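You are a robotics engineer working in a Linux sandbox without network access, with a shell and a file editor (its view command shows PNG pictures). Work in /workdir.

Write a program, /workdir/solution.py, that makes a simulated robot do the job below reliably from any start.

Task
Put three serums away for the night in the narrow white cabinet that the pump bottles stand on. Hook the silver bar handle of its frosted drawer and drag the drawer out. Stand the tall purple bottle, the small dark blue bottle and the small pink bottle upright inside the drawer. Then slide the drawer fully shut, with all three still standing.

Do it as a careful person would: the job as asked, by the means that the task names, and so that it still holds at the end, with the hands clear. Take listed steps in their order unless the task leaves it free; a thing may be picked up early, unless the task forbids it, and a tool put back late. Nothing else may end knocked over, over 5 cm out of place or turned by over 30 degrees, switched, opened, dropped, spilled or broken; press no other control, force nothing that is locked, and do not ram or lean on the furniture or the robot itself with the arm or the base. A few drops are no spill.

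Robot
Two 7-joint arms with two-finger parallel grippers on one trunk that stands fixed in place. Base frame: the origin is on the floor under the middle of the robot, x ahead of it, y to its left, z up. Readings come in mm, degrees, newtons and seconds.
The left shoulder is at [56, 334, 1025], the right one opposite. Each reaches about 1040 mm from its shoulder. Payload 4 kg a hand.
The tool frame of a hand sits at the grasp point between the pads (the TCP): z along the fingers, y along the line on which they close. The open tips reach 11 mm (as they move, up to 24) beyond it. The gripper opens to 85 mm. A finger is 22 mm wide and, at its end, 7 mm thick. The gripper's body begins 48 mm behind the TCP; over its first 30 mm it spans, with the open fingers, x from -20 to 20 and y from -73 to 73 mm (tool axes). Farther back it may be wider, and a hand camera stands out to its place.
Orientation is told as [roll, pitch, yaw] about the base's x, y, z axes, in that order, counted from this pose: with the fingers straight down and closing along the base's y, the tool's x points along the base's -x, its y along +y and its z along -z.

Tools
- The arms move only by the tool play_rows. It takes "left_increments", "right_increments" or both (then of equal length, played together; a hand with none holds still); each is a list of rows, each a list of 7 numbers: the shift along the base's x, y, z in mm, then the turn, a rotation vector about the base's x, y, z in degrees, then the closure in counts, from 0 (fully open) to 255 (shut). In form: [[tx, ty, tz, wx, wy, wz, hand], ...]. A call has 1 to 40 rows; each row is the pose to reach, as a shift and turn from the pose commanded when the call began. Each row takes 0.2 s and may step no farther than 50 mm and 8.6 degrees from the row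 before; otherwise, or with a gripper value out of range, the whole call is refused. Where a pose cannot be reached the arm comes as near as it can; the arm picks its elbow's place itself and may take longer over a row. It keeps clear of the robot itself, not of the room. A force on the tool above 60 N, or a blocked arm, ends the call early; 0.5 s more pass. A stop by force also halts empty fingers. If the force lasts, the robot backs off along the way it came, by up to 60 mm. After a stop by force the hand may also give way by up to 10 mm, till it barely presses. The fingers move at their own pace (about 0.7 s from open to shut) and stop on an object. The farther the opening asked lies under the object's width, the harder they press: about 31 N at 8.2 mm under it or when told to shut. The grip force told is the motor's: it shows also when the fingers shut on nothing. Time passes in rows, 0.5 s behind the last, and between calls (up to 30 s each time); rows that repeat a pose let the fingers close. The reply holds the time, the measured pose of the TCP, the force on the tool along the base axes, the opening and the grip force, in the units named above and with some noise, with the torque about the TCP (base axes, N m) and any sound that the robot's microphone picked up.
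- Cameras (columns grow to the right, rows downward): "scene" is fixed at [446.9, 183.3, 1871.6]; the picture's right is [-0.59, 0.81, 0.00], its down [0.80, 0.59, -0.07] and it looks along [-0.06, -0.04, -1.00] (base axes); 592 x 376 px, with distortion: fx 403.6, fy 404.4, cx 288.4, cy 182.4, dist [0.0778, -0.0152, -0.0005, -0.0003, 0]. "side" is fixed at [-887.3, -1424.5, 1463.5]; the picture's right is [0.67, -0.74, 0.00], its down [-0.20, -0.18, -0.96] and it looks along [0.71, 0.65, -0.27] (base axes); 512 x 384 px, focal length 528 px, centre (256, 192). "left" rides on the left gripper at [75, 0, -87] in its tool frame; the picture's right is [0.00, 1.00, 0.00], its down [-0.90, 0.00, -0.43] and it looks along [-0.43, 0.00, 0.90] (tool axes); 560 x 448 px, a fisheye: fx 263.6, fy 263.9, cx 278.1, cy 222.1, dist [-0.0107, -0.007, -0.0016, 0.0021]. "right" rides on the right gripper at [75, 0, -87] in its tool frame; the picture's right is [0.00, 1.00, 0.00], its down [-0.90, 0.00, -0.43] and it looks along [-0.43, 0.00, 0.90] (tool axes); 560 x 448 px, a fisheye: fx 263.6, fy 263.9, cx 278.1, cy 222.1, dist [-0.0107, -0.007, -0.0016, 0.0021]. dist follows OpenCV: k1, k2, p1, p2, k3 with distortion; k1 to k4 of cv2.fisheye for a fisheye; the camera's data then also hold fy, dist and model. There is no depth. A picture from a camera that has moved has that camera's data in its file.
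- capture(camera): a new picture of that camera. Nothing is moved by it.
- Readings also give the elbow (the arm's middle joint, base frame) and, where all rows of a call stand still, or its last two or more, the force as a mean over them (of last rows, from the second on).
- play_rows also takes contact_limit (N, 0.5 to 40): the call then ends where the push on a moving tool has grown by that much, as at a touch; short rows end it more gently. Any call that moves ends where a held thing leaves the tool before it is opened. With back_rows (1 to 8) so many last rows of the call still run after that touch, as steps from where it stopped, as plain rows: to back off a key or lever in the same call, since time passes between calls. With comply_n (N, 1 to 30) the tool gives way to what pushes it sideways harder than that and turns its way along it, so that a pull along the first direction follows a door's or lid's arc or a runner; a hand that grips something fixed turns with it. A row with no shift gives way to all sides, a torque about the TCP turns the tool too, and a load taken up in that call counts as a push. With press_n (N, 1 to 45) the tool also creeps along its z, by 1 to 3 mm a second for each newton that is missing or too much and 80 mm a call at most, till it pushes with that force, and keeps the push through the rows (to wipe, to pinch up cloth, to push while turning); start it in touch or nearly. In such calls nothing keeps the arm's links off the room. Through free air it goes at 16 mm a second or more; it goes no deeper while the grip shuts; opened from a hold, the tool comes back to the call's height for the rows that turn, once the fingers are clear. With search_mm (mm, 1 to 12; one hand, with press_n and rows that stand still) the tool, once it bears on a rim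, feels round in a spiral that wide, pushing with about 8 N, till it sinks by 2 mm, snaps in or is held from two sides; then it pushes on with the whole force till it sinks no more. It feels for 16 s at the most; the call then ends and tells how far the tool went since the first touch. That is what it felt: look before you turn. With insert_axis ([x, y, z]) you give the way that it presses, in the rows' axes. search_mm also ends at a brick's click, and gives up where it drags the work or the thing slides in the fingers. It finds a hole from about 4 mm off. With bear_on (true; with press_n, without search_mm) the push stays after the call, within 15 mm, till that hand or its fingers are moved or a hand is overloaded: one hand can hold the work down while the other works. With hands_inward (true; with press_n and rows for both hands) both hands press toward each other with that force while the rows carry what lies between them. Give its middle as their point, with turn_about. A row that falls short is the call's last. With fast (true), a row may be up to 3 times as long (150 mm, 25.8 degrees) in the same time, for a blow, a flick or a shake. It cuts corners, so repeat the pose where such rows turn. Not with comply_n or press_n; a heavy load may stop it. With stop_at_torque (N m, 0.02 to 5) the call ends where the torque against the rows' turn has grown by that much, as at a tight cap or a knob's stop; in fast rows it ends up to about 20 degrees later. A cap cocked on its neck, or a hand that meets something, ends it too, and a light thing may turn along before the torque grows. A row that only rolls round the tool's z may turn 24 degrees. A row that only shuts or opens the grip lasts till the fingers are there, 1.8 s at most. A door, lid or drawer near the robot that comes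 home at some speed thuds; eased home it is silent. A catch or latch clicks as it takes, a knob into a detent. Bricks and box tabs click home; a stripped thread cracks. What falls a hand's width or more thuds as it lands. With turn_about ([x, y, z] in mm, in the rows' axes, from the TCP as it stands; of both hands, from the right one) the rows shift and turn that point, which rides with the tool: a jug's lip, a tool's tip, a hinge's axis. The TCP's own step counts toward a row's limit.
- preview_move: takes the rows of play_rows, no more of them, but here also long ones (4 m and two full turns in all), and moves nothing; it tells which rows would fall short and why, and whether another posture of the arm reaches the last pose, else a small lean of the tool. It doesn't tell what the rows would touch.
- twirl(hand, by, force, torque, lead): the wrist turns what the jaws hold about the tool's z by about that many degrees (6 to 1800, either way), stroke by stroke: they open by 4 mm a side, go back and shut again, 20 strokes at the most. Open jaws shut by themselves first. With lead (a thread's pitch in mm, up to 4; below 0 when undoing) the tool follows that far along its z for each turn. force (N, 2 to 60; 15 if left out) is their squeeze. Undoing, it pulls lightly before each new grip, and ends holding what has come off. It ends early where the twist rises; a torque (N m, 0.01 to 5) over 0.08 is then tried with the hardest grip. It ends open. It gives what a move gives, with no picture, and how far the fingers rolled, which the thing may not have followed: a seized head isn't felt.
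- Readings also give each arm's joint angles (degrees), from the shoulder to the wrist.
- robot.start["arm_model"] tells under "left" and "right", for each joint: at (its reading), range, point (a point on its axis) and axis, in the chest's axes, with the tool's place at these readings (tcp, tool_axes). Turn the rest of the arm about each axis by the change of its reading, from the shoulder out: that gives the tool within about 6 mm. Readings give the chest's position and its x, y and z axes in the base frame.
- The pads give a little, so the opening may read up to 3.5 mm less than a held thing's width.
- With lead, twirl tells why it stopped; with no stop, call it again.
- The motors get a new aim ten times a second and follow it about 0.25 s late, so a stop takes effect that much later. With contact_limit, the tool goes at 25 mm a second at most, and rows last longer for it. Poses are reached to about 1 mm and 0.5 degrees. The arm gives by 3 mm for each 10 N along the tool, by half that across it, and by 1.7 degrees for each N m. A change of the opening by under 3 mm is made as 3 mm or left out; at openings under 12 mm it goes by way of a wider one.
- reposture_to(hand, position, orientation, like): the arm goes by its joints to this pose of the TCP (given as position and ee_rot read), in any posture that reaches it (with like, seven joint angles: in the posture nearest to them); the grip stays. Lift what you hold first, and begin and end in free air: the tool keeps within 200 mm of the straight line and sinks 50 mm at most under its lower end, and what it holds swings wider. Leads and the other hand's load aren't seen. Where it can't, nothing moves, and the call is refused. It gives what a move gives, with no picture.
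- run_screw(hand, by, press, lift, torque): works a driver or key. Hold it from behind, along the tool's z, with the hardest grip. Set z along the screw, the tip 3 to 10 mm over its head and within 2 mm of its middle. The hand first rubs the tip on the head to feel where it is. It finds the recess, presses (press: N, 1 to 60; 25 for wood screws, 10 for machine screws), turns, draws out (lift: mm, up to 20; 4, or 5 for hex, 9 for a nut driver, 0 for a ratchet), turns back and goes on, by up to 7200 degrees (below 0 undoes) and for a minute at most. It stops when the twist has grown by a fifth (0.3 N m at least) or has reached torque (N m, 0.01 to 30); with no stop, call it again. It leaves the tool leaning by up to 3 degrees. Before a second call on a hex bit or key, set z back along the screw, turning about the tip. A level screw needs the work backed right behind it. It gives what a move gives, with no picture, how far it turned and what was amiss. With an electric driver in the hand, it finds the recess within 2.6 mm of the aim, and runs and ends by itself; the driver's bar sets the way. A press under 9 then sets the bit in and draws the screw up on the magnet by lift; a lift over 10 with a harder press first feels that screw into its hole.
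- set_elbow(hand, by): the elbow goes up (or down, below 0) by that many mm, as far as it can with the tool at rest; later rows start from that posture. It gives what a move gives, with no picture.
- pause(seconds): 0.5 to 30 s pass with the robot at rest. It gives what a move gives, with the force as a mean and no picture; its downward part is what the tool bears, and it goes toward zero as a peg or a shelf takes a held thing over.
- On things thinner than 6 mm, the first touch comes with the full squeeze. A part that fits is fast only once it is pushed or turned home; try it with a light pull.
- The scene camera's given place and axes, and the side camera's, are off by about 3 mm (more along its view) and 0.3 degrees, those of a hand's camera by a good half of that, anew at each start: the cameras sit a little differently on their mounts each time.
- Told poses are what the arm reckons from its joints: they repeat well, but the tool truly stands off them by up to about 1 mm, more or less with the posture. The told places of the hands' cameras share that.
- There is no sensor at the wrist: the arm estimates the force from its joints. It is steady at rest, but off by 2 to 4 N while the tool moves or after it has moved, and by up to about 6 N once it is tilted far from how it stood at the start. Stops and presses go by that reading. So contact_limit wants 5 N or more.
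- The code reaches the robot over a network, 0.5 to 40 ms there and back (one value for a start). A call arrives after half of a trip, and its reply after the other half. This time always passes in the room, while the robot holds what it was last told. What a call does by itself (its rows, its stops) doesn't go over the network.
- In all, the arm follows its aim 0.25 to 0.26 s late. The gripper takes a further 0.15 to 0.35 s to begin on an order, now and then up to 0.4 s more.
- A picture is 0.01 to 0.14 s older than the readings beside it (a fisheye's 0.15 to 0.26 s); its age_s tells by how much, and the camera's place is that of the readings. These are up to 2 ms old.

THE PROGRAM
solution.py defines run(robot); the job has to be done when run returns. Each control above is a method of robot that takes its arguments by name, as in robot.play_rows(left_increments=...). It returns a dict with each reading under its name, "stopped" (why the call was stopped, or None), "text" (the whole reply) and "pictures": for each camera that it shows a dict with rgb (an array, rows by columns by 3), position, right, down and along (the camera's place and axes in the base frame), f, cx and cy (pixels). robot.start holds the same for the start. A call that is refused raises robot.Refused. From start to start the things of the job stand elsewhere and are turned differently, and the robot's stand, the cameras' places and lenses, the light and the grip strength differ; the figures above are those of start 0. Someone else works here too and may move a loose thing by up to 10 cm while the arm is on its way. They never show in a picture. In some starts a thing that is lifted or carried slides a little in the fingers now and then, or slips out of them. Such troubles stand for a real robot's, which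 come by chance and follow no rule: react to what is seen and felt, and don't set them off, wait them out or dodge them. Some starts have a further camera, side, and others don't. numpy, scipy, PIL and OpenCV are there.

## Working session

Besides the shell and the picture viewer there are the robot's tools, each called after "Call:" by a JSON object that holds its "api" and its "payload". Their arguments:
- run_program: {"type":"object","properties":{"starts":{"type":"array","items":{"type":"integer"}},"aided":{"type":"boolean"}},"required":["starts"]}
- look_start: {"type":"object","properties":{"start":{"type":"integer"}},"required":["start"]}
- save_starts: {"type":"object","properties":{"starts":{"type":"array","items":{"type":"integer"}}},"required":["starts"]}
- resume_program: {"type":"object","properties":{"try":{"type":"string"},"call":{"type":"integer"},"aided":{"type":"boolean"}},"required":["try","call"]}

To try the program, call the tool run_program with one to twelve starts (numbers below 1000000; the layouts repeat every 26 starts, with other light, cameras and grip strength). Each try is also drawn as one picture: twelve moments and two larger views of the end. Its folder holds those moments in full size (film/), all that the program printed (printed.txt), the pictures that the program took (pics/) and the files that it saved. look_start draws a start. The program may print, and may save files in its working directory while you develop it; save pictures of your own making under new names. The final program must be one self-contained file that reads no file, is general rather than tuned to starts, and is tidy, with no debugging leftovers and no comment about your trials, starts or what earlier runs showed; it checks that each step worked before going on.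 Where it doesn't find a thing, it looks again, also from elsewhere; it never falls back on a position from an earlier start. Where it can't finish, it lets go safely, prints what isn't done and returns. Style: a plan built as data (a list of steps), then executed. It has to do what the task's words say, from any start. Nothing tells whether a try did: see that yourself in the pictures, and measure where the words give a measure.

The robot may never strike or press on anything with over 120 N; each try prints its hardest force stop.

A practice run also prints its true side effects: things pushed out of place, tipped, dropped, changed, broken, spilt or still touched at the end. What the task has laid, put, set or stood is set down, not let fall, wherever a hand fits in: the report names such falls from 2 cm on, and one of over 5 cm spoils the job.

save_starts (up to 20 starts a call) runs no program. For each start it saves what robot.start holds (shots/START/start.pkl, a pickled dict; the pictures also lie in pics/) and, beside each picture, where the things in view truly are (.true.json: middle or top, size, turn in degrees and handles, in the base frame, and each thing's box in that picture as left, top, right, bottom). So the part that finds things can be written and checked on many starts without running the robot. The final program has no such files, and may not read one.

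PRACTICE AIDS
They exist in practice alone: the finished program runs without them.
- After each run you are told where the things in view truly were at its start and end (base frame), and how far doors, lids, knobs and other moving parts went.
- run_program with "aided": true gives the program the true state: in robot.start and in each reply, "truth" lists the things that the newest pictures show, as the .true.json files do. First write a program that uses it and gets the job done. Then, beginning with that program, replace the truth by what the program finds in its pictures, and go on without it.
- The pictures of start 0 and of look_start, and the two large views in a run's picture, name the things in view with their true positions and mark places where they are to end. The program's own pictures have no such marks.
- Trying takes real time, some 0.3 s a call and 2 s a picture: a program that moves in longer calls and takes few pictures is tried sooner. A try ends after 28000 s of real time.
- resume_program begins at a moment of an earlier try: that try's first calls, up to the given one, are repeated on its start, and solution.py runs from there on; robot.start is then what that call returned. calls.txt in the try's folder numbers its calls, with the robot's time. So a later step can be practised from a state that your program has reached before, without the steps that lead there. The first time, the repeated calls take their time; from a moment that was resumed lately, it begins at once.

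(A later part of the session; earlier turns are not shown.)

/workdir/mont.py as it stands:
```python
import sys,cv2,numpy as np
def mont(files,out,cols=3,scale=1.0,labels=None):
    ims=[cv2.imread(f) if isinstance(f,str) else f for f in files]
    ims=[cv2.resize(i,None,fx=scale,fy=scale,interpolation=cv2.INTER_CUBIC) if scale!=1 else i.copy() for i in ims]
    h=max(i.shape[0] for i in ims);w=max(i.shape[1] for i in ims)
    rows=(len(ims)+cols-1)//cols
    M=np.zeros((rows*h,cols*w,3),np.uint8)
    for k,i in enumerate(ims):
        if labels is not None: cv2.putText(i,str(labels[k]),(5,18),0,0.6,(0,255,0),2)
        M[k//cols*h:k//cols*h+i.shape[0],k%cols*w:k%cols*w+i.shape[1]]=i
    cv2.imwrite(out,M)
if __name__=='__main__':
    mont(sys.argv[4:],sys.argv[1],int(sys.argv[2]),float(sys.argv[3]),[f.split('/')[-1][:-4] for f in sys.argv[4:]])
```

View /workdir/tmp/m1.png

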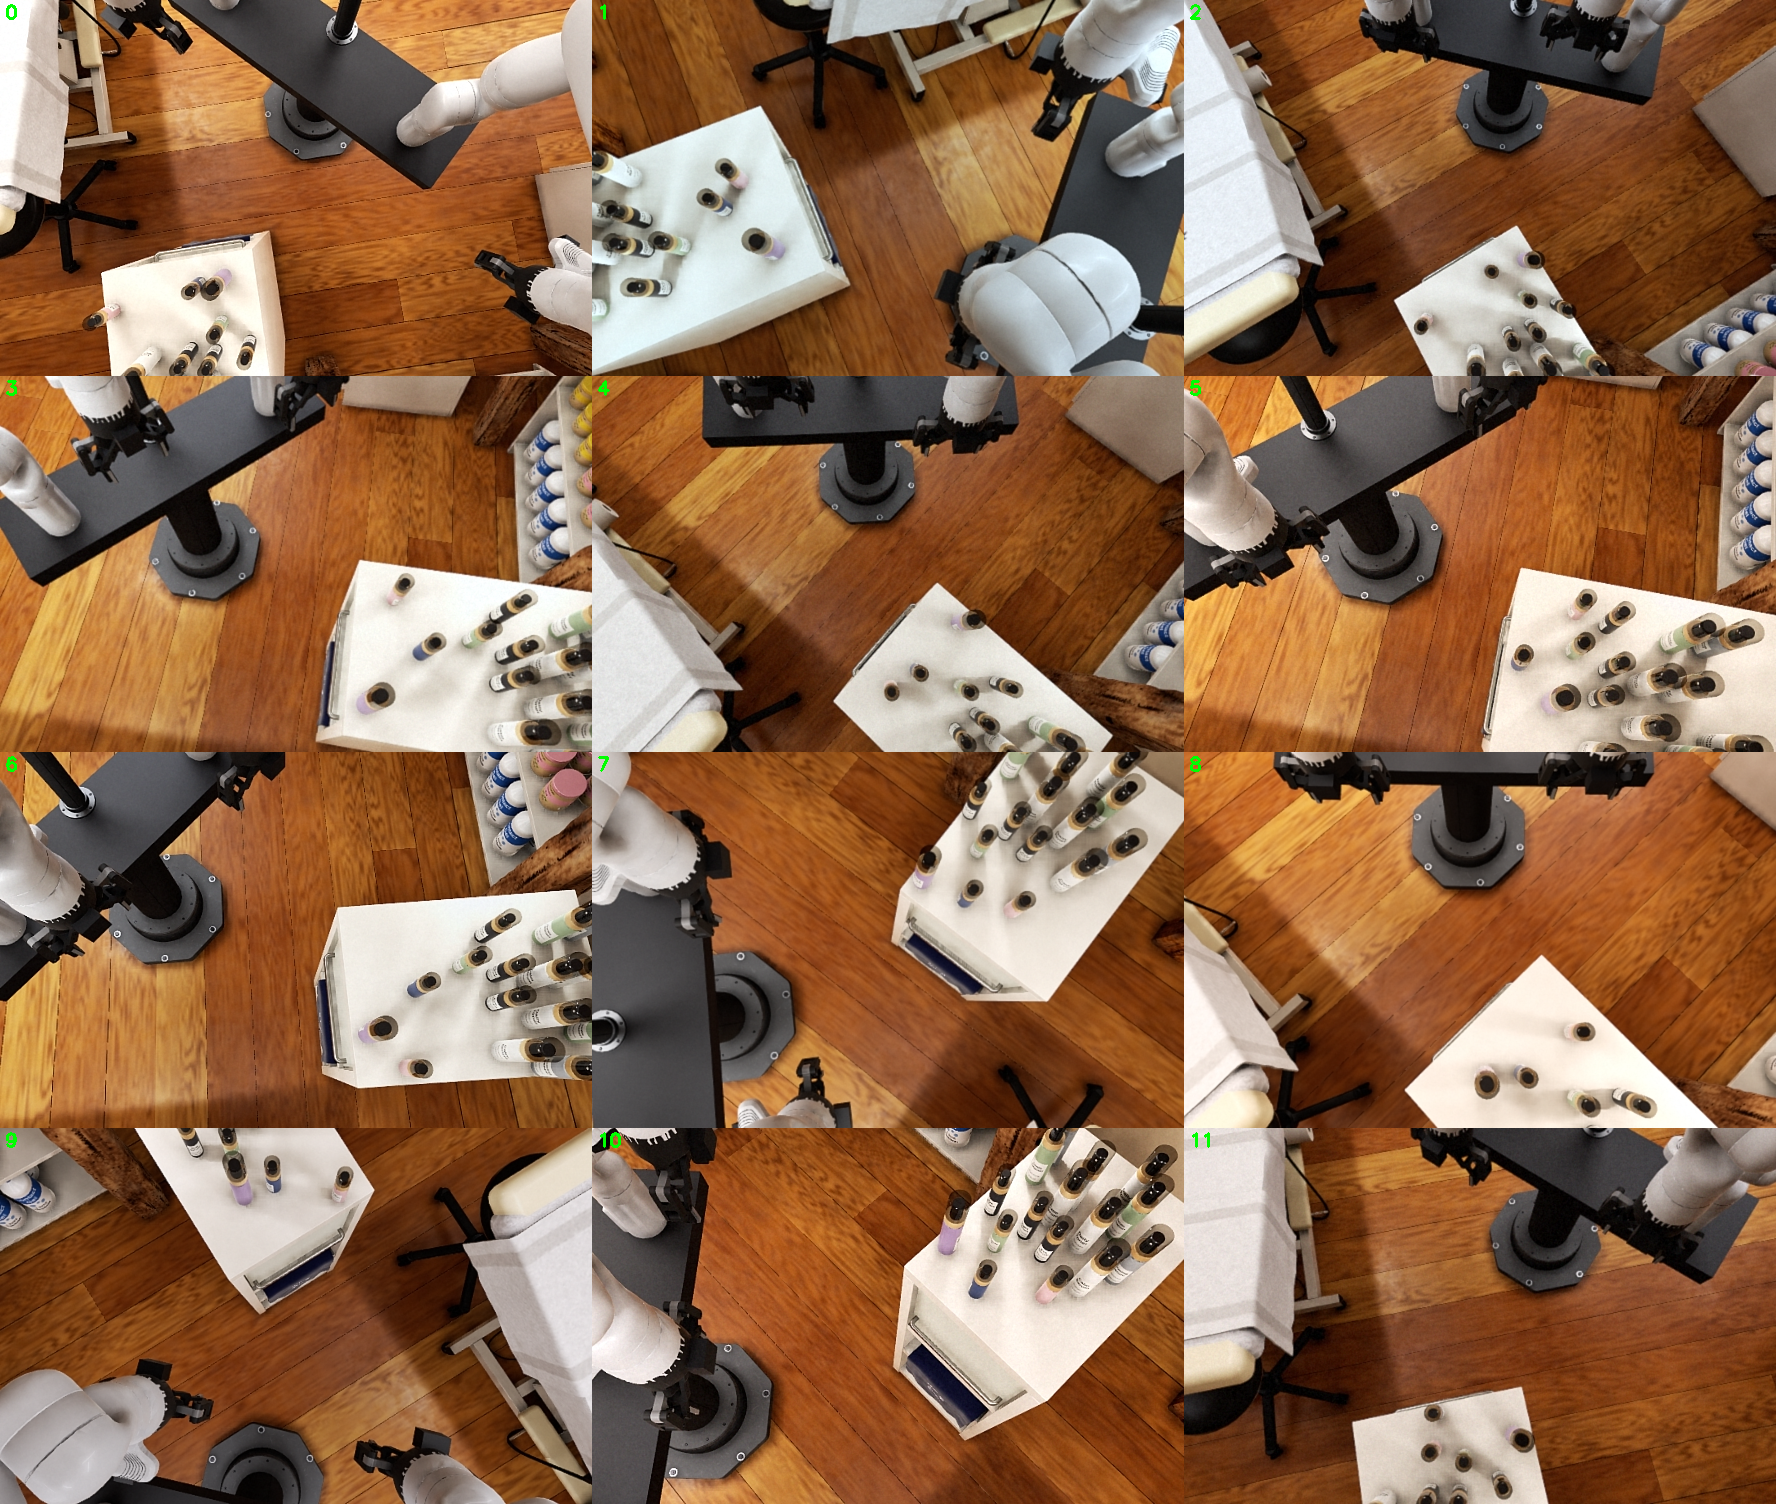

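View /workdir/tmp/m3.png

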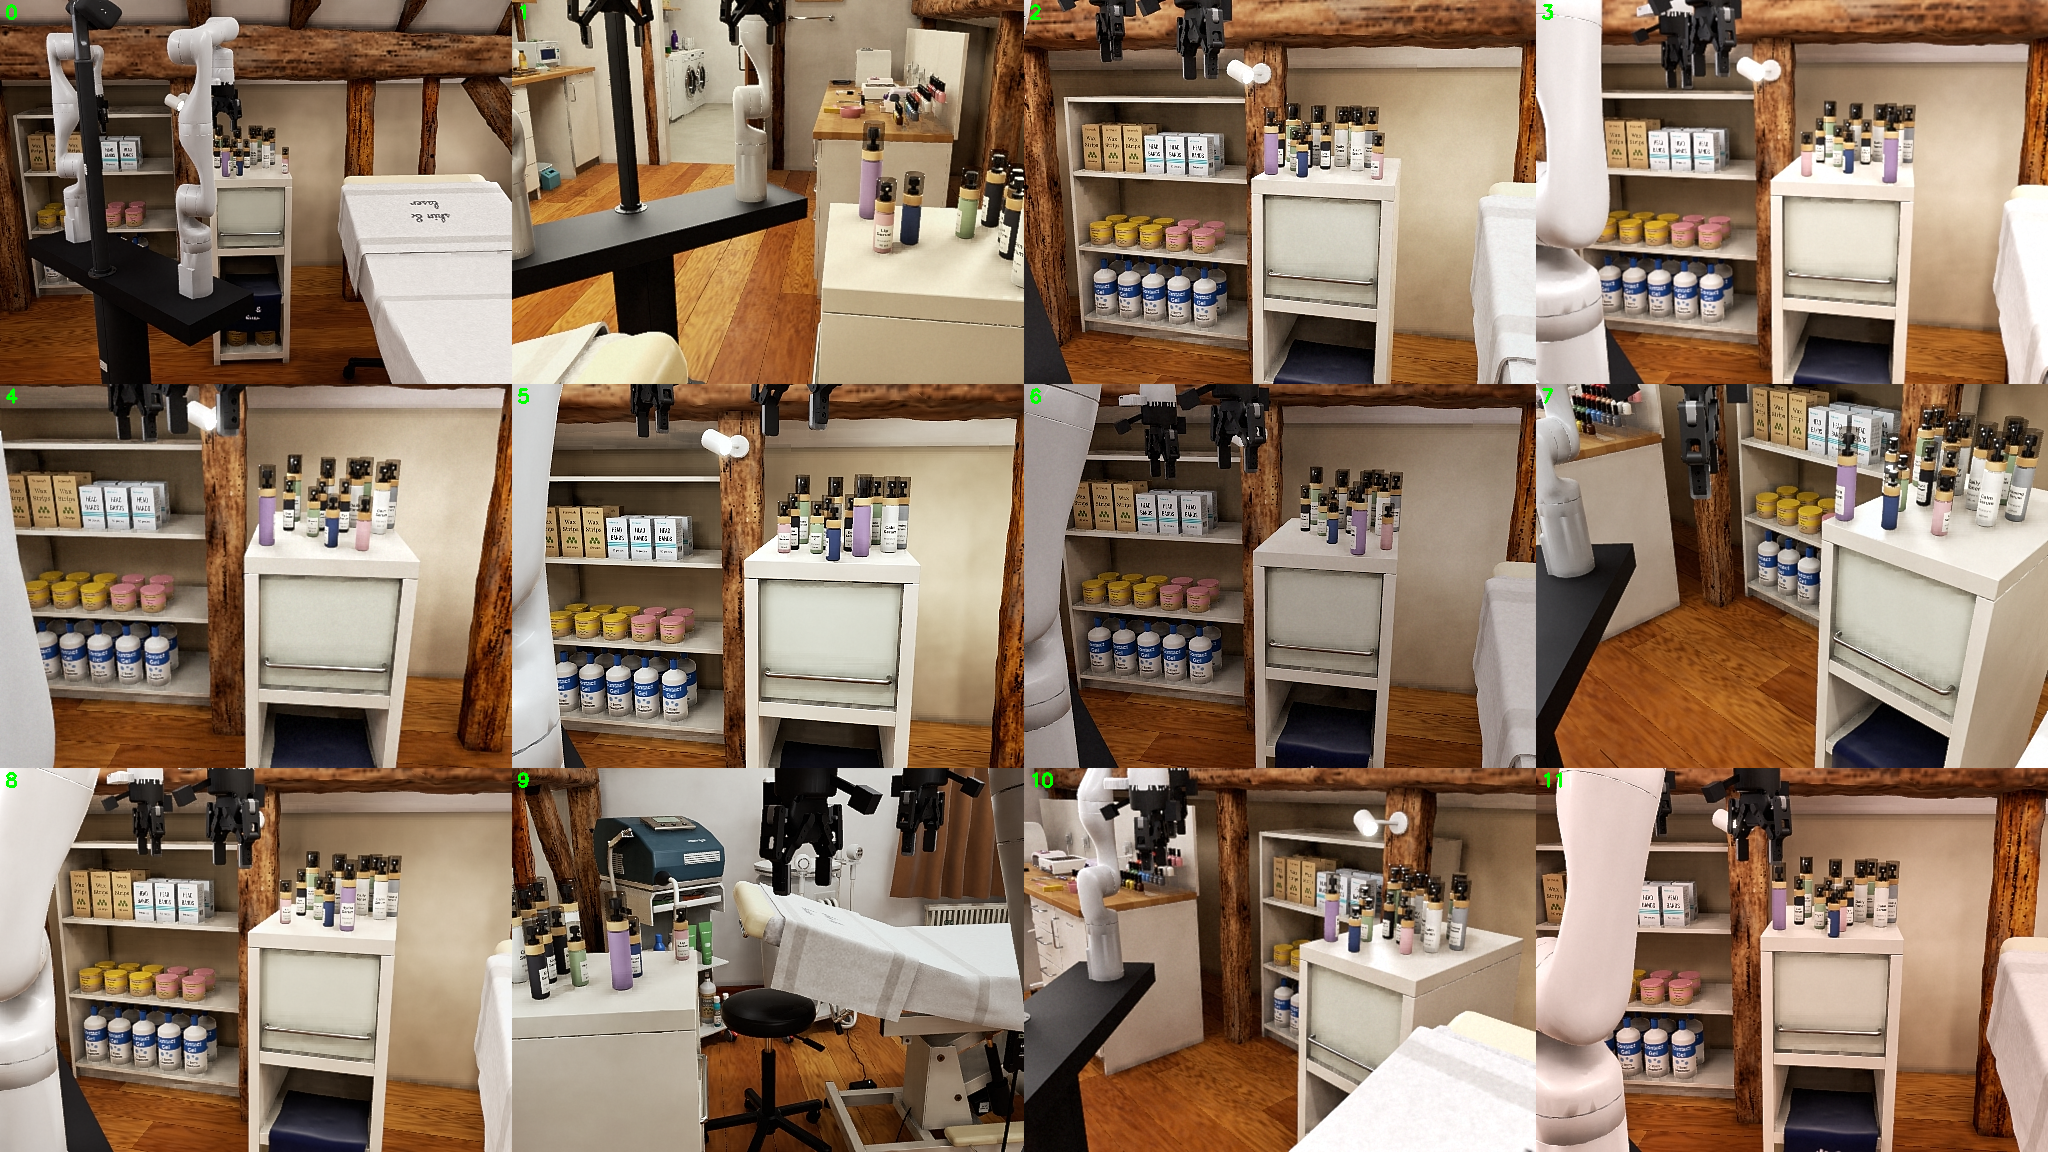

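```bash
cd /workdir; python3 -c "
from mont import *
mont([f'shots/{i}/pics/000_side.png' for i in (7,5)]+[f'shots/{i}/pics/000_scene.png' for i in (10,7)],'tmp/m3.png',2,1.8)
"
cat > kin.py <<'E'
import numpy as np, pickle
from scipy.spatial.transform import Rotation as Rot
from scipy.optimize import least_squares
R0=np.diag([-1.,1,-1])
def rot(axis,deg):
    a=np.asarray(axis,float);a=a/np.linalg.norm(a);t=np.radians(deg)
    K=np.array([[0,-a[2],a[1]],[a[2],0,-a[0]],[-a[1],a[0],0]])
    return np.eye(3)+np.sin(t)*K+(1-np.cos(t))*K@K
class Arm:
    def __init__(s,start,h):
        m=start['arm_model'][h];C=np.array(start['chest axes']).T;c=np.array(start['chest position'])
        s.at=np.array(m['at']);s.rng=np.array(m['range']);s.P=np.array(m['point'])@C.T+c;s.A=np.array(m['axis'])@C.T
        s.tcp=C@np.array(m['tcp'])+c;s.T=C@np.array(m['tool_axes']).T
    def fk(s,q):
        R=np.eye(3);t=np.zeros(3);pts=[];ax=[]
        for i in range(7):
            pts.append(R@s.P[i]+t);ax.append(R@s.A[i])
            Ri=rot(s.A[i],q[i]-s.at[i]);t=t+R@(s.P[i]-Ri@s.P[i]);R=R@Ri
        return R@s.tcp+t,R@s.T,np.array(pts),np.array(ax)
    def ik(s,p,R,q0,w=0.02):
        def f(q):
            a,b,_,_=s.fk(q)
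            return np.r_[a-p,Rot.from_matrix(b@R.T).as_rotvec()*300,w*(q-q0)]
        r=least_squares(f,np.clip(q0,s.rng[:,0]+1,s.rng[:,1]-1),bounds=(s.rng[:,0],s.rng[:,1]))
        return r.x,np.linalg.norm(r.fun[:6])
def aim(yaw,pitch):
    y,p=np.radians(yaw),np.radians(pitch)
    z=np.array([np.cos(y)*np.cos(p),np.sin(y)*np.cos(p),-np.sin(p)])
    x=np.array([np.cos(y)*np.sin(p),np.sin(y)*np.sin(p),np.cos(p)])
    return np.c_[x,np.cross(z,x),z]
E
python3 -c "
from kin import *
np.set_printoptions(precision=1,suppress=True)
s=pickle.load(open('shots/4/start.pkl','rb'))
for h in ('left','right'):
    a=Arm(s,h);print(a.at);p,R,P,A=a.fk(np.zeros(7));print(p,R,P,A,sep='\n')
    print(a.ik(np.array([600,0,1000.]),aim(-30 if h=='left' else 30,20),np.array([30,20,0,90,0,0,0])))
"
```

```text
[ -1.1  14.4 -33.4  74.    7.9  93.8 149. ]
[  60.4  328.8 2069.3]
[[-1. -0. -0.]
 [ 0. -1.  0.]
 [-0.  0.  1.]]
[[  60.3  330.1  896.3]
 [  60.3  335.5 1024.7]
 [  60.3  341.9 1235.1]
 [  60.3  335.5 1445.5]
 [  60.4  329.2 1653.9]
 [  60.4  329.  1759.8]
 [  60.4  328.8 1927.2]]
[[ 0.  0. -1.]
 [-0.  1.  0.]
 [-0.  0.  1.]
 [-0.  1. -0.]
 [ 0.  0.  1.]
 [-0.  1. -0.]
 [-0.  0.  1.]]
(array([ 32.8,  29.6,   0.5, 125.2,  -3.1, -44.8,   1.1]), np.float64(0.011362511428667515))
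[ 32.4   4.2  -0.5  80.1   0.   95.7 147.2]
[  60.5 -328.5 2069.3]
[[-1.  0.  0.]
 [-0. -1.  0.]
 [ 0.  0.  1.]]
[[  60.3 -329.9  896.3]
 [  60.3 -335.3 1024.7]
 [  60.4 -341.6 1235.1]
 [  60.4 -335.3 1445.4]
 [  60.3 -328.9 1653.8]
 [  60.4 -328.7 1759.8]
 [  60.4 -328.5 1927.3]]
[[ 0.  0.  1.]
 [-0.  1.  0.]
 [-0. -0. -1.]
 [-0.  1. -0.]
 [-0. -0. -1.]
 [-0.  1. -0.]
 [-0. -0. -1.]]
(array([ 32.8,  29.6,   0.5, 125.2,  -3. , -44.8,   1.1]), np.float64(0.011365384054139793))
```

View /workdir/tmp/m3.png

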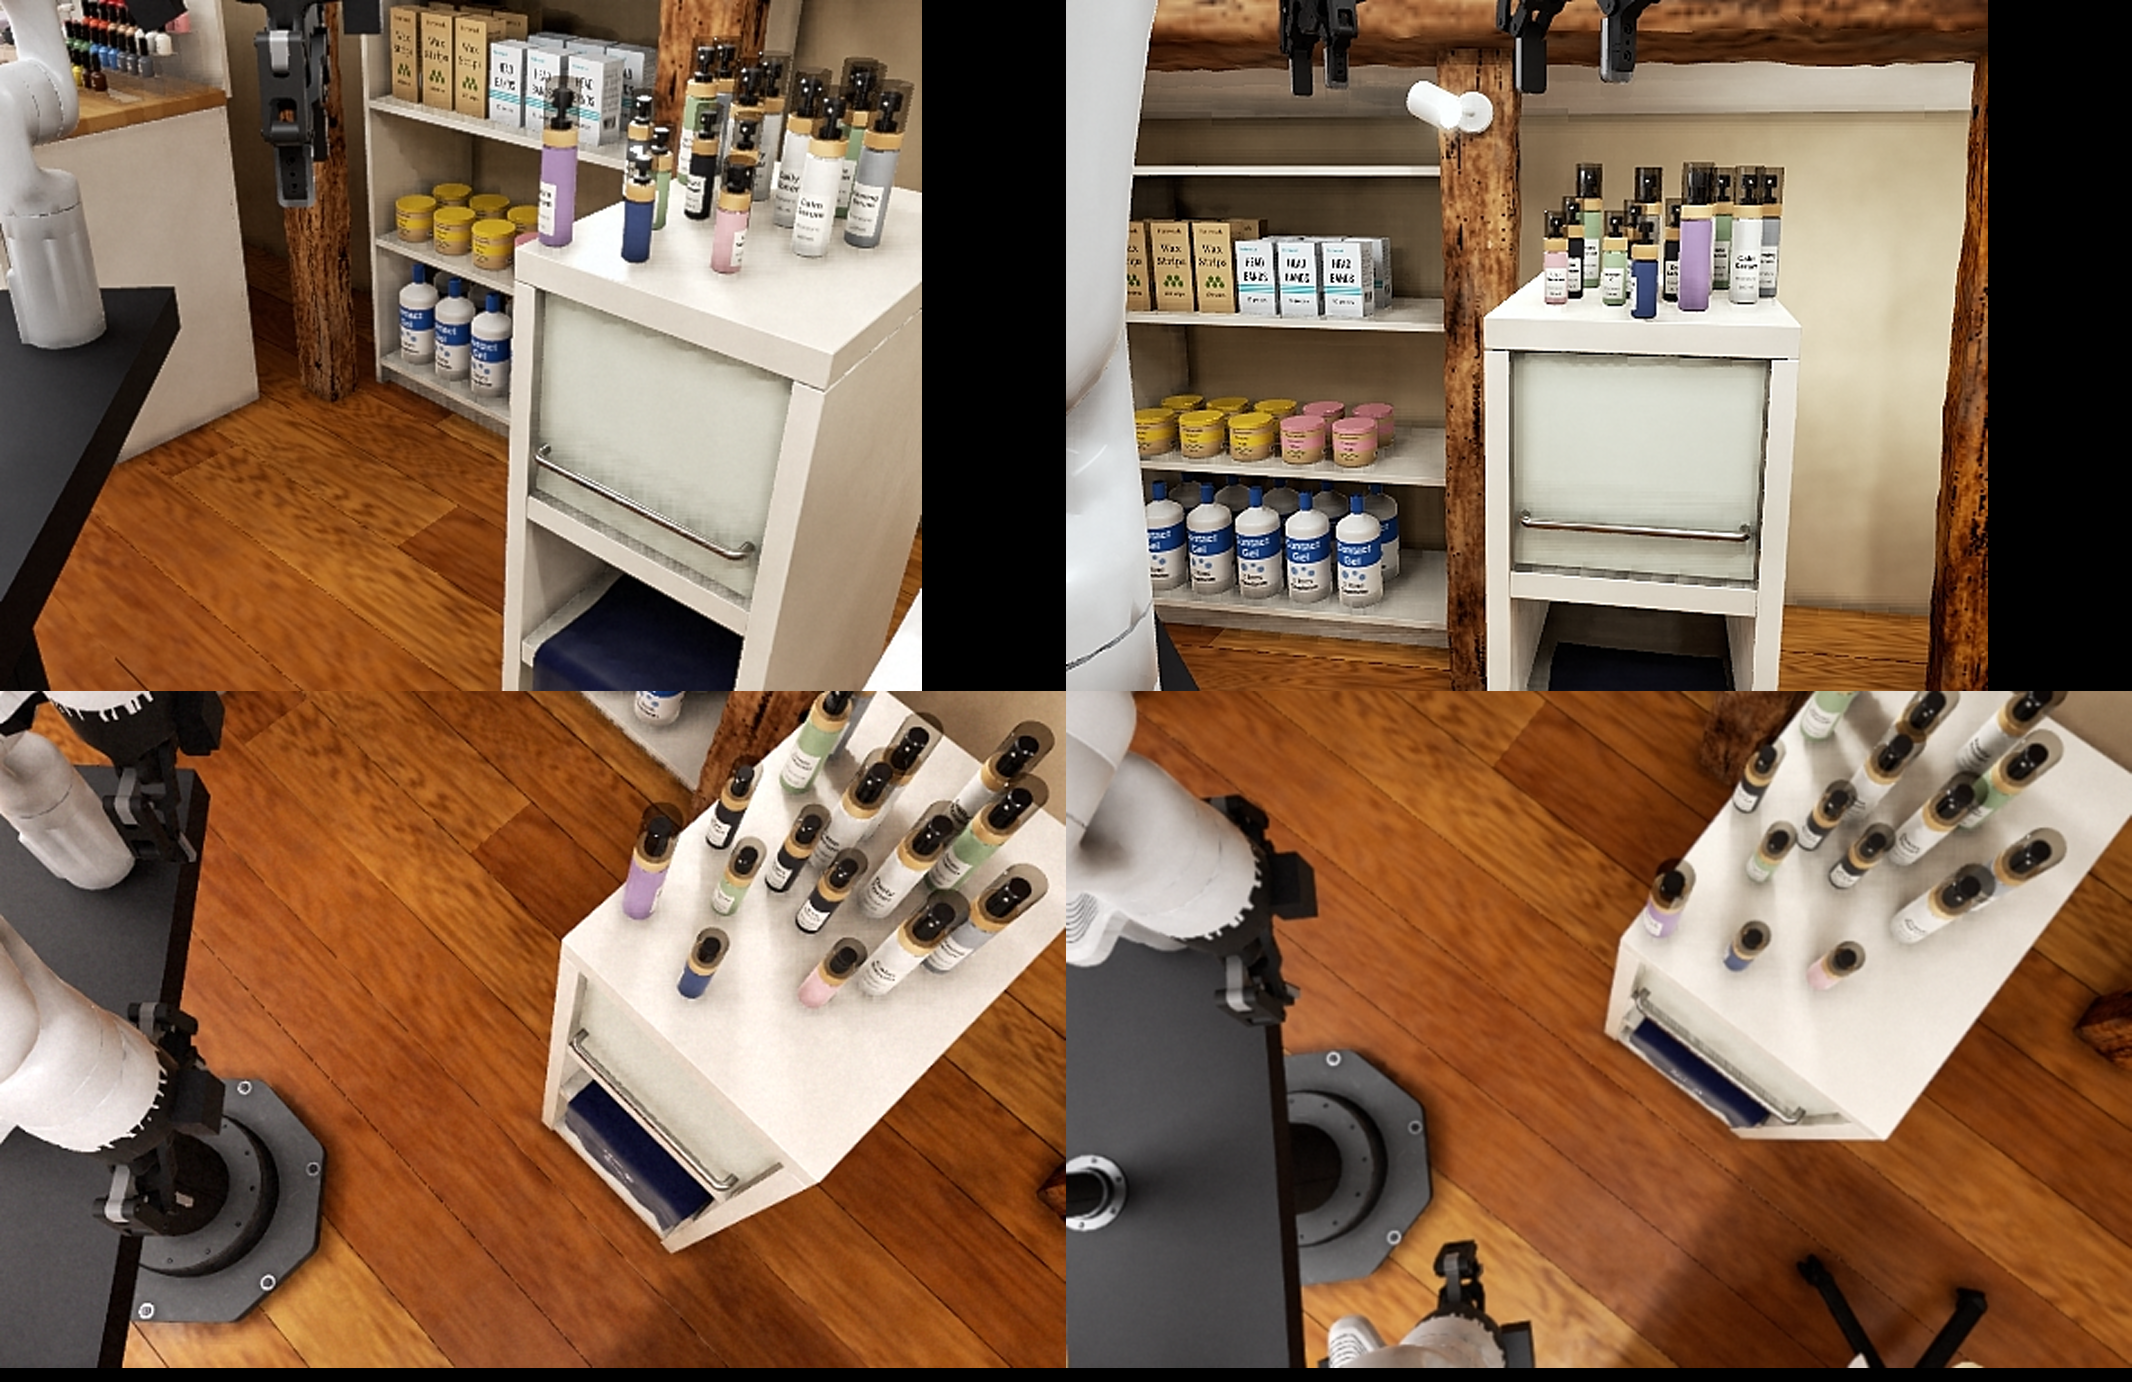

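```bash
cd /workdir; cat > base.py <<'E'
import numpy as np, pickle, cv2
from scipy.spatial.transform import Rotation as Rot
from scipy.optimize import least_squares
np.set_printoptions(precision=1,suppress=True,linewidth=200)
R0=np.diag([-1.,1,-1])
UP=np.array([0,0,1.])
def rot(axis,deg):
    a=np.asarray(axis,float);a=a/np.linalg.norm(a);t=np.radians(deg)
    K=np.array([[0,-a[2],a[1]],[a[2],0,-a[0]],[-a[1],a[0],0]])
    return np.eye(3)+np.sin(t)*K+(1-np.cos(t))*K@K
def aim(yaw,pitch):
    y,p=np.radians(yaw),np.radians(pitch)
    z=np.array([np.cos(y)*np.cos(p),np.sin(y)*np.cos(p),-np.sin(p)])
    x=np.array([np.cos(y)*np.sin(p),np.sin(y)*np.sin(p),np.cos(p)])
    return np.c_[x,np.cross(z,x),z]
def toR(e): return Rot.from_euler('xyz',e,degrees=True).as_matrix()@R0
def toE(R): return Rot.from_matrix(R@R0).as_euler('xyz',degrees=True)
def rv(R): return Rot.from_matrix(R).as_rotvec(degrees=True)
def vr(v): return Rot.from_rotvec(v,degrees=True).as_matrix()
class Hand:
    def __init__(s,robot,name):
        s.robot=robot;s.name=name;s.read(robot.start);s.p,s.R=s.mp,s.mR
        s.grip=0 if s.width>84 else int(np.clip(255*(85-s.width)/85,0,255))
    def read(s,r):
        n=s.name;s.last=r
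        s.mp=np.array(r[n+'_position'],float);s.mR=toR(r[n+'_ee_rot']);s.q=np.array(r[n+'_joint angles'])
        s.width=r[n+'_gripper_width'];s.F=np.array(r[n+'_ft_force']);s.gf=r[n+'_grasp_force']
    def show(s,tag=''):
        r=s.last;n=s.name
        print(tag,n,'t',r['clock'],'p',s.mp,'err',s.mp-s.p,rv(s.mR@s.R.T),'F',s.F,'T',r[n+'_wrist_torque'],'w',s.width,s.gf,'q',s.q,'el',r[n+'_elbow'],r['stopped'])
    def play(s,poses,**kw):
        for i in range(0,len(poses),40):
            ch=poses[i:i+40]
            rows=[[*map(float,p-s.p),*map(float,rv(R@s.R.T)),int(g)] for p,R,g in ch]
            r=s.robot.play_rows(**{s.name+'_increments':rows},**kw);s.read(r)
            s.grip=ch[-1][2]
            if r['stopped'] or 'comply_n' in kw or 'press_n' in kw:
                s.p,s.R=s.mp,s.mR
                if r['stopped']: print('STOP',r['text']);return r
            else: s.p,s.R=ch[-1][0],ch[-1][1]
        return r
    def go(s,p=None,R=None,g=None,step=30,ang=7,hold=0,**kw):
        p=s.p if p is None else np.array(p,float);R=s.R if R is None else R;g=s.grip if g is None else g
        w=rv(R@s.R.T);n=int(max(1,np.ceil(np.linalg.norm(p-s.p)/step),np.ceil(np.linalg.norm(w)/ang)))
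        return s.play([(s.p+(p-s.p)*k/n,vr(w*k/n)@s.R,g) for k in range(1,n+1)]+[(p,R,g)]*hold,**kw)
    def roll(s,deg):
        n=int(np.ceil(abs(deg)/20))
        return s.play([(s.p,s.R@rot([0,0,1],deg*k/n),s.grip) for k in range(1,n+1)])
E
cat > ex.py <<'E'
def run(robot):
    L,Rr=Hand(robot,'left'),Hand(robot,'right')
    log=[]
    def cap(c,tag=''):
        r=robot.capture(camera=c);log.append(r);print('CAP',len(log),c,tag,list(r['pictures']));pickle.dump(log,open('log.pkl','wb'));return r
    d=[t for t in robot.start['truth'] if 'handles' in t][0];h=np.array(d['handles'][0])
    u=np.array([-1,-1,0])/2**.5;v=np.array([-1,1,0])/2**.5
    r=Rr.roll(150);Rr.show('roll');print(r['text'],list(r['pictures']))
    Rr.go([560,-170,1130],aim(30,20));Rr.show();cap('right')
    Rr.go([600,-200,1100],aim(45,0));Rr.show();cap('right')
    Rr.go([620,-80,1200],aim(35,30));Rr.show();cap('right')
    Rr.go(h+u*200+UP*300,aim(45,30));Rr.show();cap('right')
    Rr.go(h+u*120+UP*60,aim(45,30));Rr.show();cap('right')
    Rr.go(h+u*60+UP*40,aim(45,35));Rr.show();cap('right')
    Rr.go(h+u*80+UP*0,aim(45,10));Rr.show();cap('right')
    Rr.go(h+u*80+UP*40+v*60,aim(20,30));Rr.show();cap('right')
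    L.roll(-150*np.sign(L.q[6])*-1*-1);L.show('roll')
    L.go([540,330,1130],aim(-20,20));L.show();cap('left')
    L.go([480,330,1000],aim(-40,30));L.show();cap('left')
    L.go([520,260,760],aim(-45,30));L.show();cap('left')
    cap('scene');cap('side')
E
cat base.py ex.py > solution.py
```

```text
(no output)
```

Call:
{"api": "run_program", "payload": {"starts": [4], "aided": true}}

```text
start 4: the program ran to its end; ended at 30 s after 26 calls; force stops 0; side effects: none; picture: runs/003_start4/film.png
truly, at the start (base frame, mm): serum cabinet drawer middle [900.0, 172.0, 647.0], slid to 0.0 (shut 0.0, open 330.0); serum bottle middle [738.0, 205.0, 982.0], turned 66.0 degrees; serum bottle middle [836.0, 100.0, 955.0], turned -135.0 degrees; serum bottle middle [868.0, 41.0, 958.0], turned 128.0 degrees; serum bottle cap middle [738.0, 205.0, 1051.0], turned 66.0 degrees; serum bottle cap middle [836.0, 100.0, 1000.0], turned -135.0 degrees
truly, at the end (base frame, mm): serum cabinet drawer middle [900.0, 172.0, 647.0], slid to 0.0 (shut 0.0, open 330.0); serum bottle middle [738.0, 205.0, 982.0], turned 66.0 degrees; serum bottle middle [836.0, 100.0, 955.0], turned -135.0 degrees; serum bottle middle [868.0, 41.0, 958.0], turned 128.0 degrees; serum bottle cap middle [836.0, 100.0, 1000.0], turned -135.0 degrees; serum bottle cap middle [738.0, 205.0, 1051.0], turned 66.0 degrees; serum bottle middle [875.0, 194.0, 959.0], turned -55.0 degrees; serum bottle middle [870.0, 274.0, 963.0], turned -53.0 degrees; navy towel middle [822.0, 83.0, 311.0], its own corners [[859.0, 296.0, 348.0], [682.0, 122.0, 182.0], [853.0, -61.0, 176.0], [1032.0, 116.0, 348.0]], 62% lying open; serum bottle middle [933.0, 223.0, 965.0], turned -57.0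 degrees; serum bottle middle [962.0, 176.0, 966.0], turned -41.0 degrees; serum bottle cap middle [870.0, 274.0, 1016.0], turned -53.0 degrees
truly, parts that move: serum cabinet drawer slides from 0 (shut) to 330 (open) mm: 0 at the start, 0 to 0 on the way, 0 at the end
 1100. ] err [-0.9  0.9  0. ] [-0.  -0.   0.2] F [-0.5 -0.6  2.5] T [-0.31, 0.24, -0.22] w 85.1 0.1 q [114.3 -76.7  87.5 128.7   7.5 -18.5  69.6] el [238.0, -696.8, 1128.0] None
CAP 2 right  ['right']
 right t 9.5 p [ 620.   -79.7 1200.4] err [0.  0.3 0.4] [-0.2  0.1  0.1] F [ 1.2 -1.6  0.7] T [0.22, 0.17, 0.03] w 85.1 0.1 q [140.4 -11.4 117.6 100.3 -19.4  17.4  33.9] el [129.1, -368.0, 1438.0] None
CAP 3 right  ['right']
 right t 12.0 p [ 618.5 -109.2  955. ] err [-0.1  0.2  0. ] [-0.1 -0.1 -0.2] F [-0.2  0.7  3. ] T [-0.26, 0.32, -0.45] w 85.1 0.1 q [140.9 -49.3 116.8 121.5  -0.8 -16.6  52. ] el [314.0, -517.0, 1304.3] None
CAP 4 right  ['right']
 right t 14.3 p [675.  -52.4 714.4] err [-0.1  0.5 -0.6] [-0.1 -0.1 -0.1] F [-0.5  1.1  1.3] T [-0.21, 0.15, -0.37] w 85.1 0.1 q [155.7 -85.8 129.1 105.1  11.6 -31.4  63.9] el [449.1, -488.0, 1060.9] None
CAP 5 right  ['right']
 right t 16.2 p [718.1 -10.6 695. ] err [ 0.5 -0.2  0. ] [0.1 0.1 0.1] F [ 0.  -1.2  1.6] T [0.09, 0.16, -0.1] w 85.1 0.0 q [165.9 -83.2 132.4  92.1   2.6 -22.4  62.6] el [469.1, -416.0, 1079.9] None
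CAP 6 right  ['right']
 right t 18.4 p [703.2 -24.  654.7] err [-0.2  0.6 -0.3] [ 0.  -0.1  0.2] F [-0.5 -0.9  1.7] T [-0.13, 0.16, -0.06] w 85.1 0.1 q [ 147.  -122.   111.8   88.1   54.2  -23.5   63.5] el [369.8, -513.8, 807.0] None
CAP 7 right  ['right']
 right t 20.1 p [661.8  17.4 694.5] err [ 0.8 -0.5 -0.5] [ 0.1 -0.1 -0. ] F [0.4 1.6 2.5] T [0.1, 0.15, -0.4] w 85.1 0.0 q [ 172.4 -103.   111.8  104.1   -8.4  -74.6   78.6] el [470.1, -370.2, 936.0] None
CAP 8 right  ['right']
roll left t 22.9 p [ 426.9  171.6 1145.7] err [-0.3 -0.4  0.1] [ 0.1 -0.1  0.2] F [-0.9 -1.5 -0.7] T [0.33, -0.12, -0.06] w 85.1 0.0 q [ 70.8  18.6  69.5  76.5 -17.4  96.3  25.4] el [115.1, 201.0, 1421.9] None
 left t 25.6 p [ 539.8  329.5 1130.3] err [-0.2 -0.5  0.3] [-0.   0.1 -0.1] F [-1.6  0.8 -1.3] T [0.12, -0.34, -0.16] w 85.1 0.0 q [ 74.1 -30.2  74.5 134.   31.  -10.2   2.8] el [13.2, 531.2, 1390.9] None
CAP 9 left  ['left']
 left t 27.3 p [480.  329.4 999.9] err [ 0.  -0.6 -0.1] [-0.3 -0.2  0. ] F [-0.2  1.7  1.2] T [0.26, 0.23, -0.35] w 85.1 0.1 q [ 84.4 -57.7  86.  135.6  46.6  10.3  18.5] el [36.9, 682.0, 1255.0] None
CAP 10 left  ['left']
 left t 29.6 p [519.9 259.1 759.7] err [-0.1 -0.9 -0.3] [-0.3 -0.1  0.2] F [ 0.1 -0.2 -1.2] T [0.18, -0.05, -0.01] w 85.1 0.0 q [123.  -74.1 142.7 133.   49.4 -33.3  45.7] el [294.0, 658.8, 1143.8] None
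CAP 11 left  ['left']
CAP 12 scene  ['scene']
CAP 13 side  ['side']
```

```bash
cd /workdir; ls -R runs/003_start4; head -30 runs/003_start4/printed.txt; cat runs/003_start4/calls.txt | head -40; python3 mont.py tmp/a.png 3 1.15 $(ls runs/003_start4/pics/*right.png | tail -8) $(ls runs/003_start4/pics/*left.png | tail -3)
```

```text
runs/003_start4:
calls.txt
film
film.png
log.pkl
pics
printed.txt
solution.py

runs/003_start4/film:
00_0s.png
01_6s.png
02_6s.png
03_12s.png
04_12s.png
05_18s.png
06_18s.png
07_26s.png
08_26s.png
09_30s.png
10_30s.png
11_30s.png

runs/003_start4/pics:
000_left.json
000_left.png
000_right.json
000_right.png
000_scene.json
000_scene.png
000_side.json
000_side.png
004_right.json
004_right.png
006_right.json
006_right.png
008_right.json
008_right.png
011_right.json
011_right.png
013_right.json
013_right.png
015_right.json
015_right.png
018_right.json
018_right.png
020_right.json
020_right.png
024_left.json
024_left.png
026_left.json
026_left.png
028_left.json
028_left.png
029_scene.json
029_scene.png
030_side.json
030_side.png
roll right t 3.2 p [ 347.7 -142.5 1166.1] err [-0.5  0.   0.1] [-0.1  0.3  0. ] F [0.1 0.9 3.2] T [-0.07, 0.12, 0.25] w 85.1 0.1 q [36.7  4.3  4.2 80.  -0.3 96.  -2.5] el [88.9, -315.0, 1443.8] None
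clock: 3.2
left_position: [427.3, 172.0, 1145.6]
left_ee_rot: [0.0, -0.1, 0.1]
left_ft_force: [-0.1, 0.0, 0.2]
left_wrist_torque: [0.0, -0.02, 0.0]
left_gripper_width: 85.1
left_grasp_force: 0.0
left_joint angles: [-1.1, 14.4, -33.4, 74.0, 7.9, 93.8, 149.0]
left_elbow: [161.2, 337.9, 1433.0]
right_position: [347.7, -142.5, 1166.1]
right_ee_rot: [0.0, -0.3, -150.0]
right_ft_force: [0.1, 0.9, 3.2]
right_wrist_torque: [-0.07, 0.12, 0.25]
right_gripper_width: 85.1
right_grasp_force: 0.1
right_joint angles: [36.7, 4.3, 4.2, 80.0, -0.3, 96.0, -2.5]
right_elbow: [88.9, -315.0, 1443.8]
right joints allow a turn about the tool's z of: [170.0, -180.0]
chest position: [0.3, 0.1, 1024.7]
chest axes: [[1.0, 0.0, 0.0], [0.0, 1.0, 0.0], [0.0, 0.0, 1.0]] []
 right t 6.4 p [ 560.5 -169.8 1130.5] err [0.5 0.2 0.5] [-0.1 -0.1  0.2] F [0.4 0.  1.6] T [0.06, 0.14, -0.18] w 85.1 0.1 q [107.4 -30.4  79.9 131.4 -27.6 -19.6  55. ] el [131.9, -524.7, 1390.9] None
CAP 1 right  ['right']
 right t 7.7 p [ 599.1 -199.1 1100. ] err [-0.9  0.9  0. ] [-0.  -0.   0.2] F [-0.5 -0.6  2.5] T [-0.31, 0.24, -0.22] w 85.1 0.1 q [114.3 -76.7  87.5 128.7   7.5 -18.5  69.6] el [238.0, -696.8, 1128.0] None
CAP 2 right  ['right']
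 right t 9.5 p [ 620.   -79.7 1200.4] err [0.  0.3 0.4] [-0.2  0.1  0.1] F [ 1.2 -1.6  0.7] T [0.22, 0.17, 0.03] w 85.1 0.1 q [140.4 -11.4 117.6 100.3 -19.4  17.4  33.9] el [129.1, -368.0, 1438.0] None
CAP 3 right  ['right']
 right t 12.0 p [ 618.5 -109.2  955. ] err [-0.1  0.2  0. ] [-0.1 -0.1 -0.2] F [-0.2  0.7  3. ] T [-0.26, 0.32, -0.45] w 85.1 0.1 q [140.9 -49.3 116.8 121.5  -0.8 -16.6  52. ] el [314.0, -517.0, 1304.3] None
CAP 4 right  ['right']
 right t 14.3 p [675.  -52.4 714.4] err [-0.1  0.5 -0.6] [-0.1 -0.1 -0.1] F [-0.5  1.1  1.3] T [-0.21, 0.15, -0.37] w 85.1 0.1 q [155.7 -85.8 129.1 105.1  11.6 -31.4  63.9] el [449.1, -488.0, 1060.9] None
1 3.2 s play_rows
2 6.4 s play_rows
3 6.4 s capture
4 7.7 s play_rows
5 7.7 s capture
6 9.5 s play_rows
7 9.5 s capture
8 12.0 s play_rows
9 12.0 s capture
10 14.3 s play_rows
11 14.3 s capture
12 16.2 s play_rows
13 16.2 s capture
14 18.4 s play_rows
15 18.4 s capture
16 20.1 s play_rows
17 20.1 s capture
18 22.9 s play_rows
19 25.6 s play_rows
20 25.6 s capture
21 27.3 s play_rows
22 27.3 s capture
23 29.6 s play_rows
24 29.6 s capture
25 29.6 s capture
26 29.6 s capture
```

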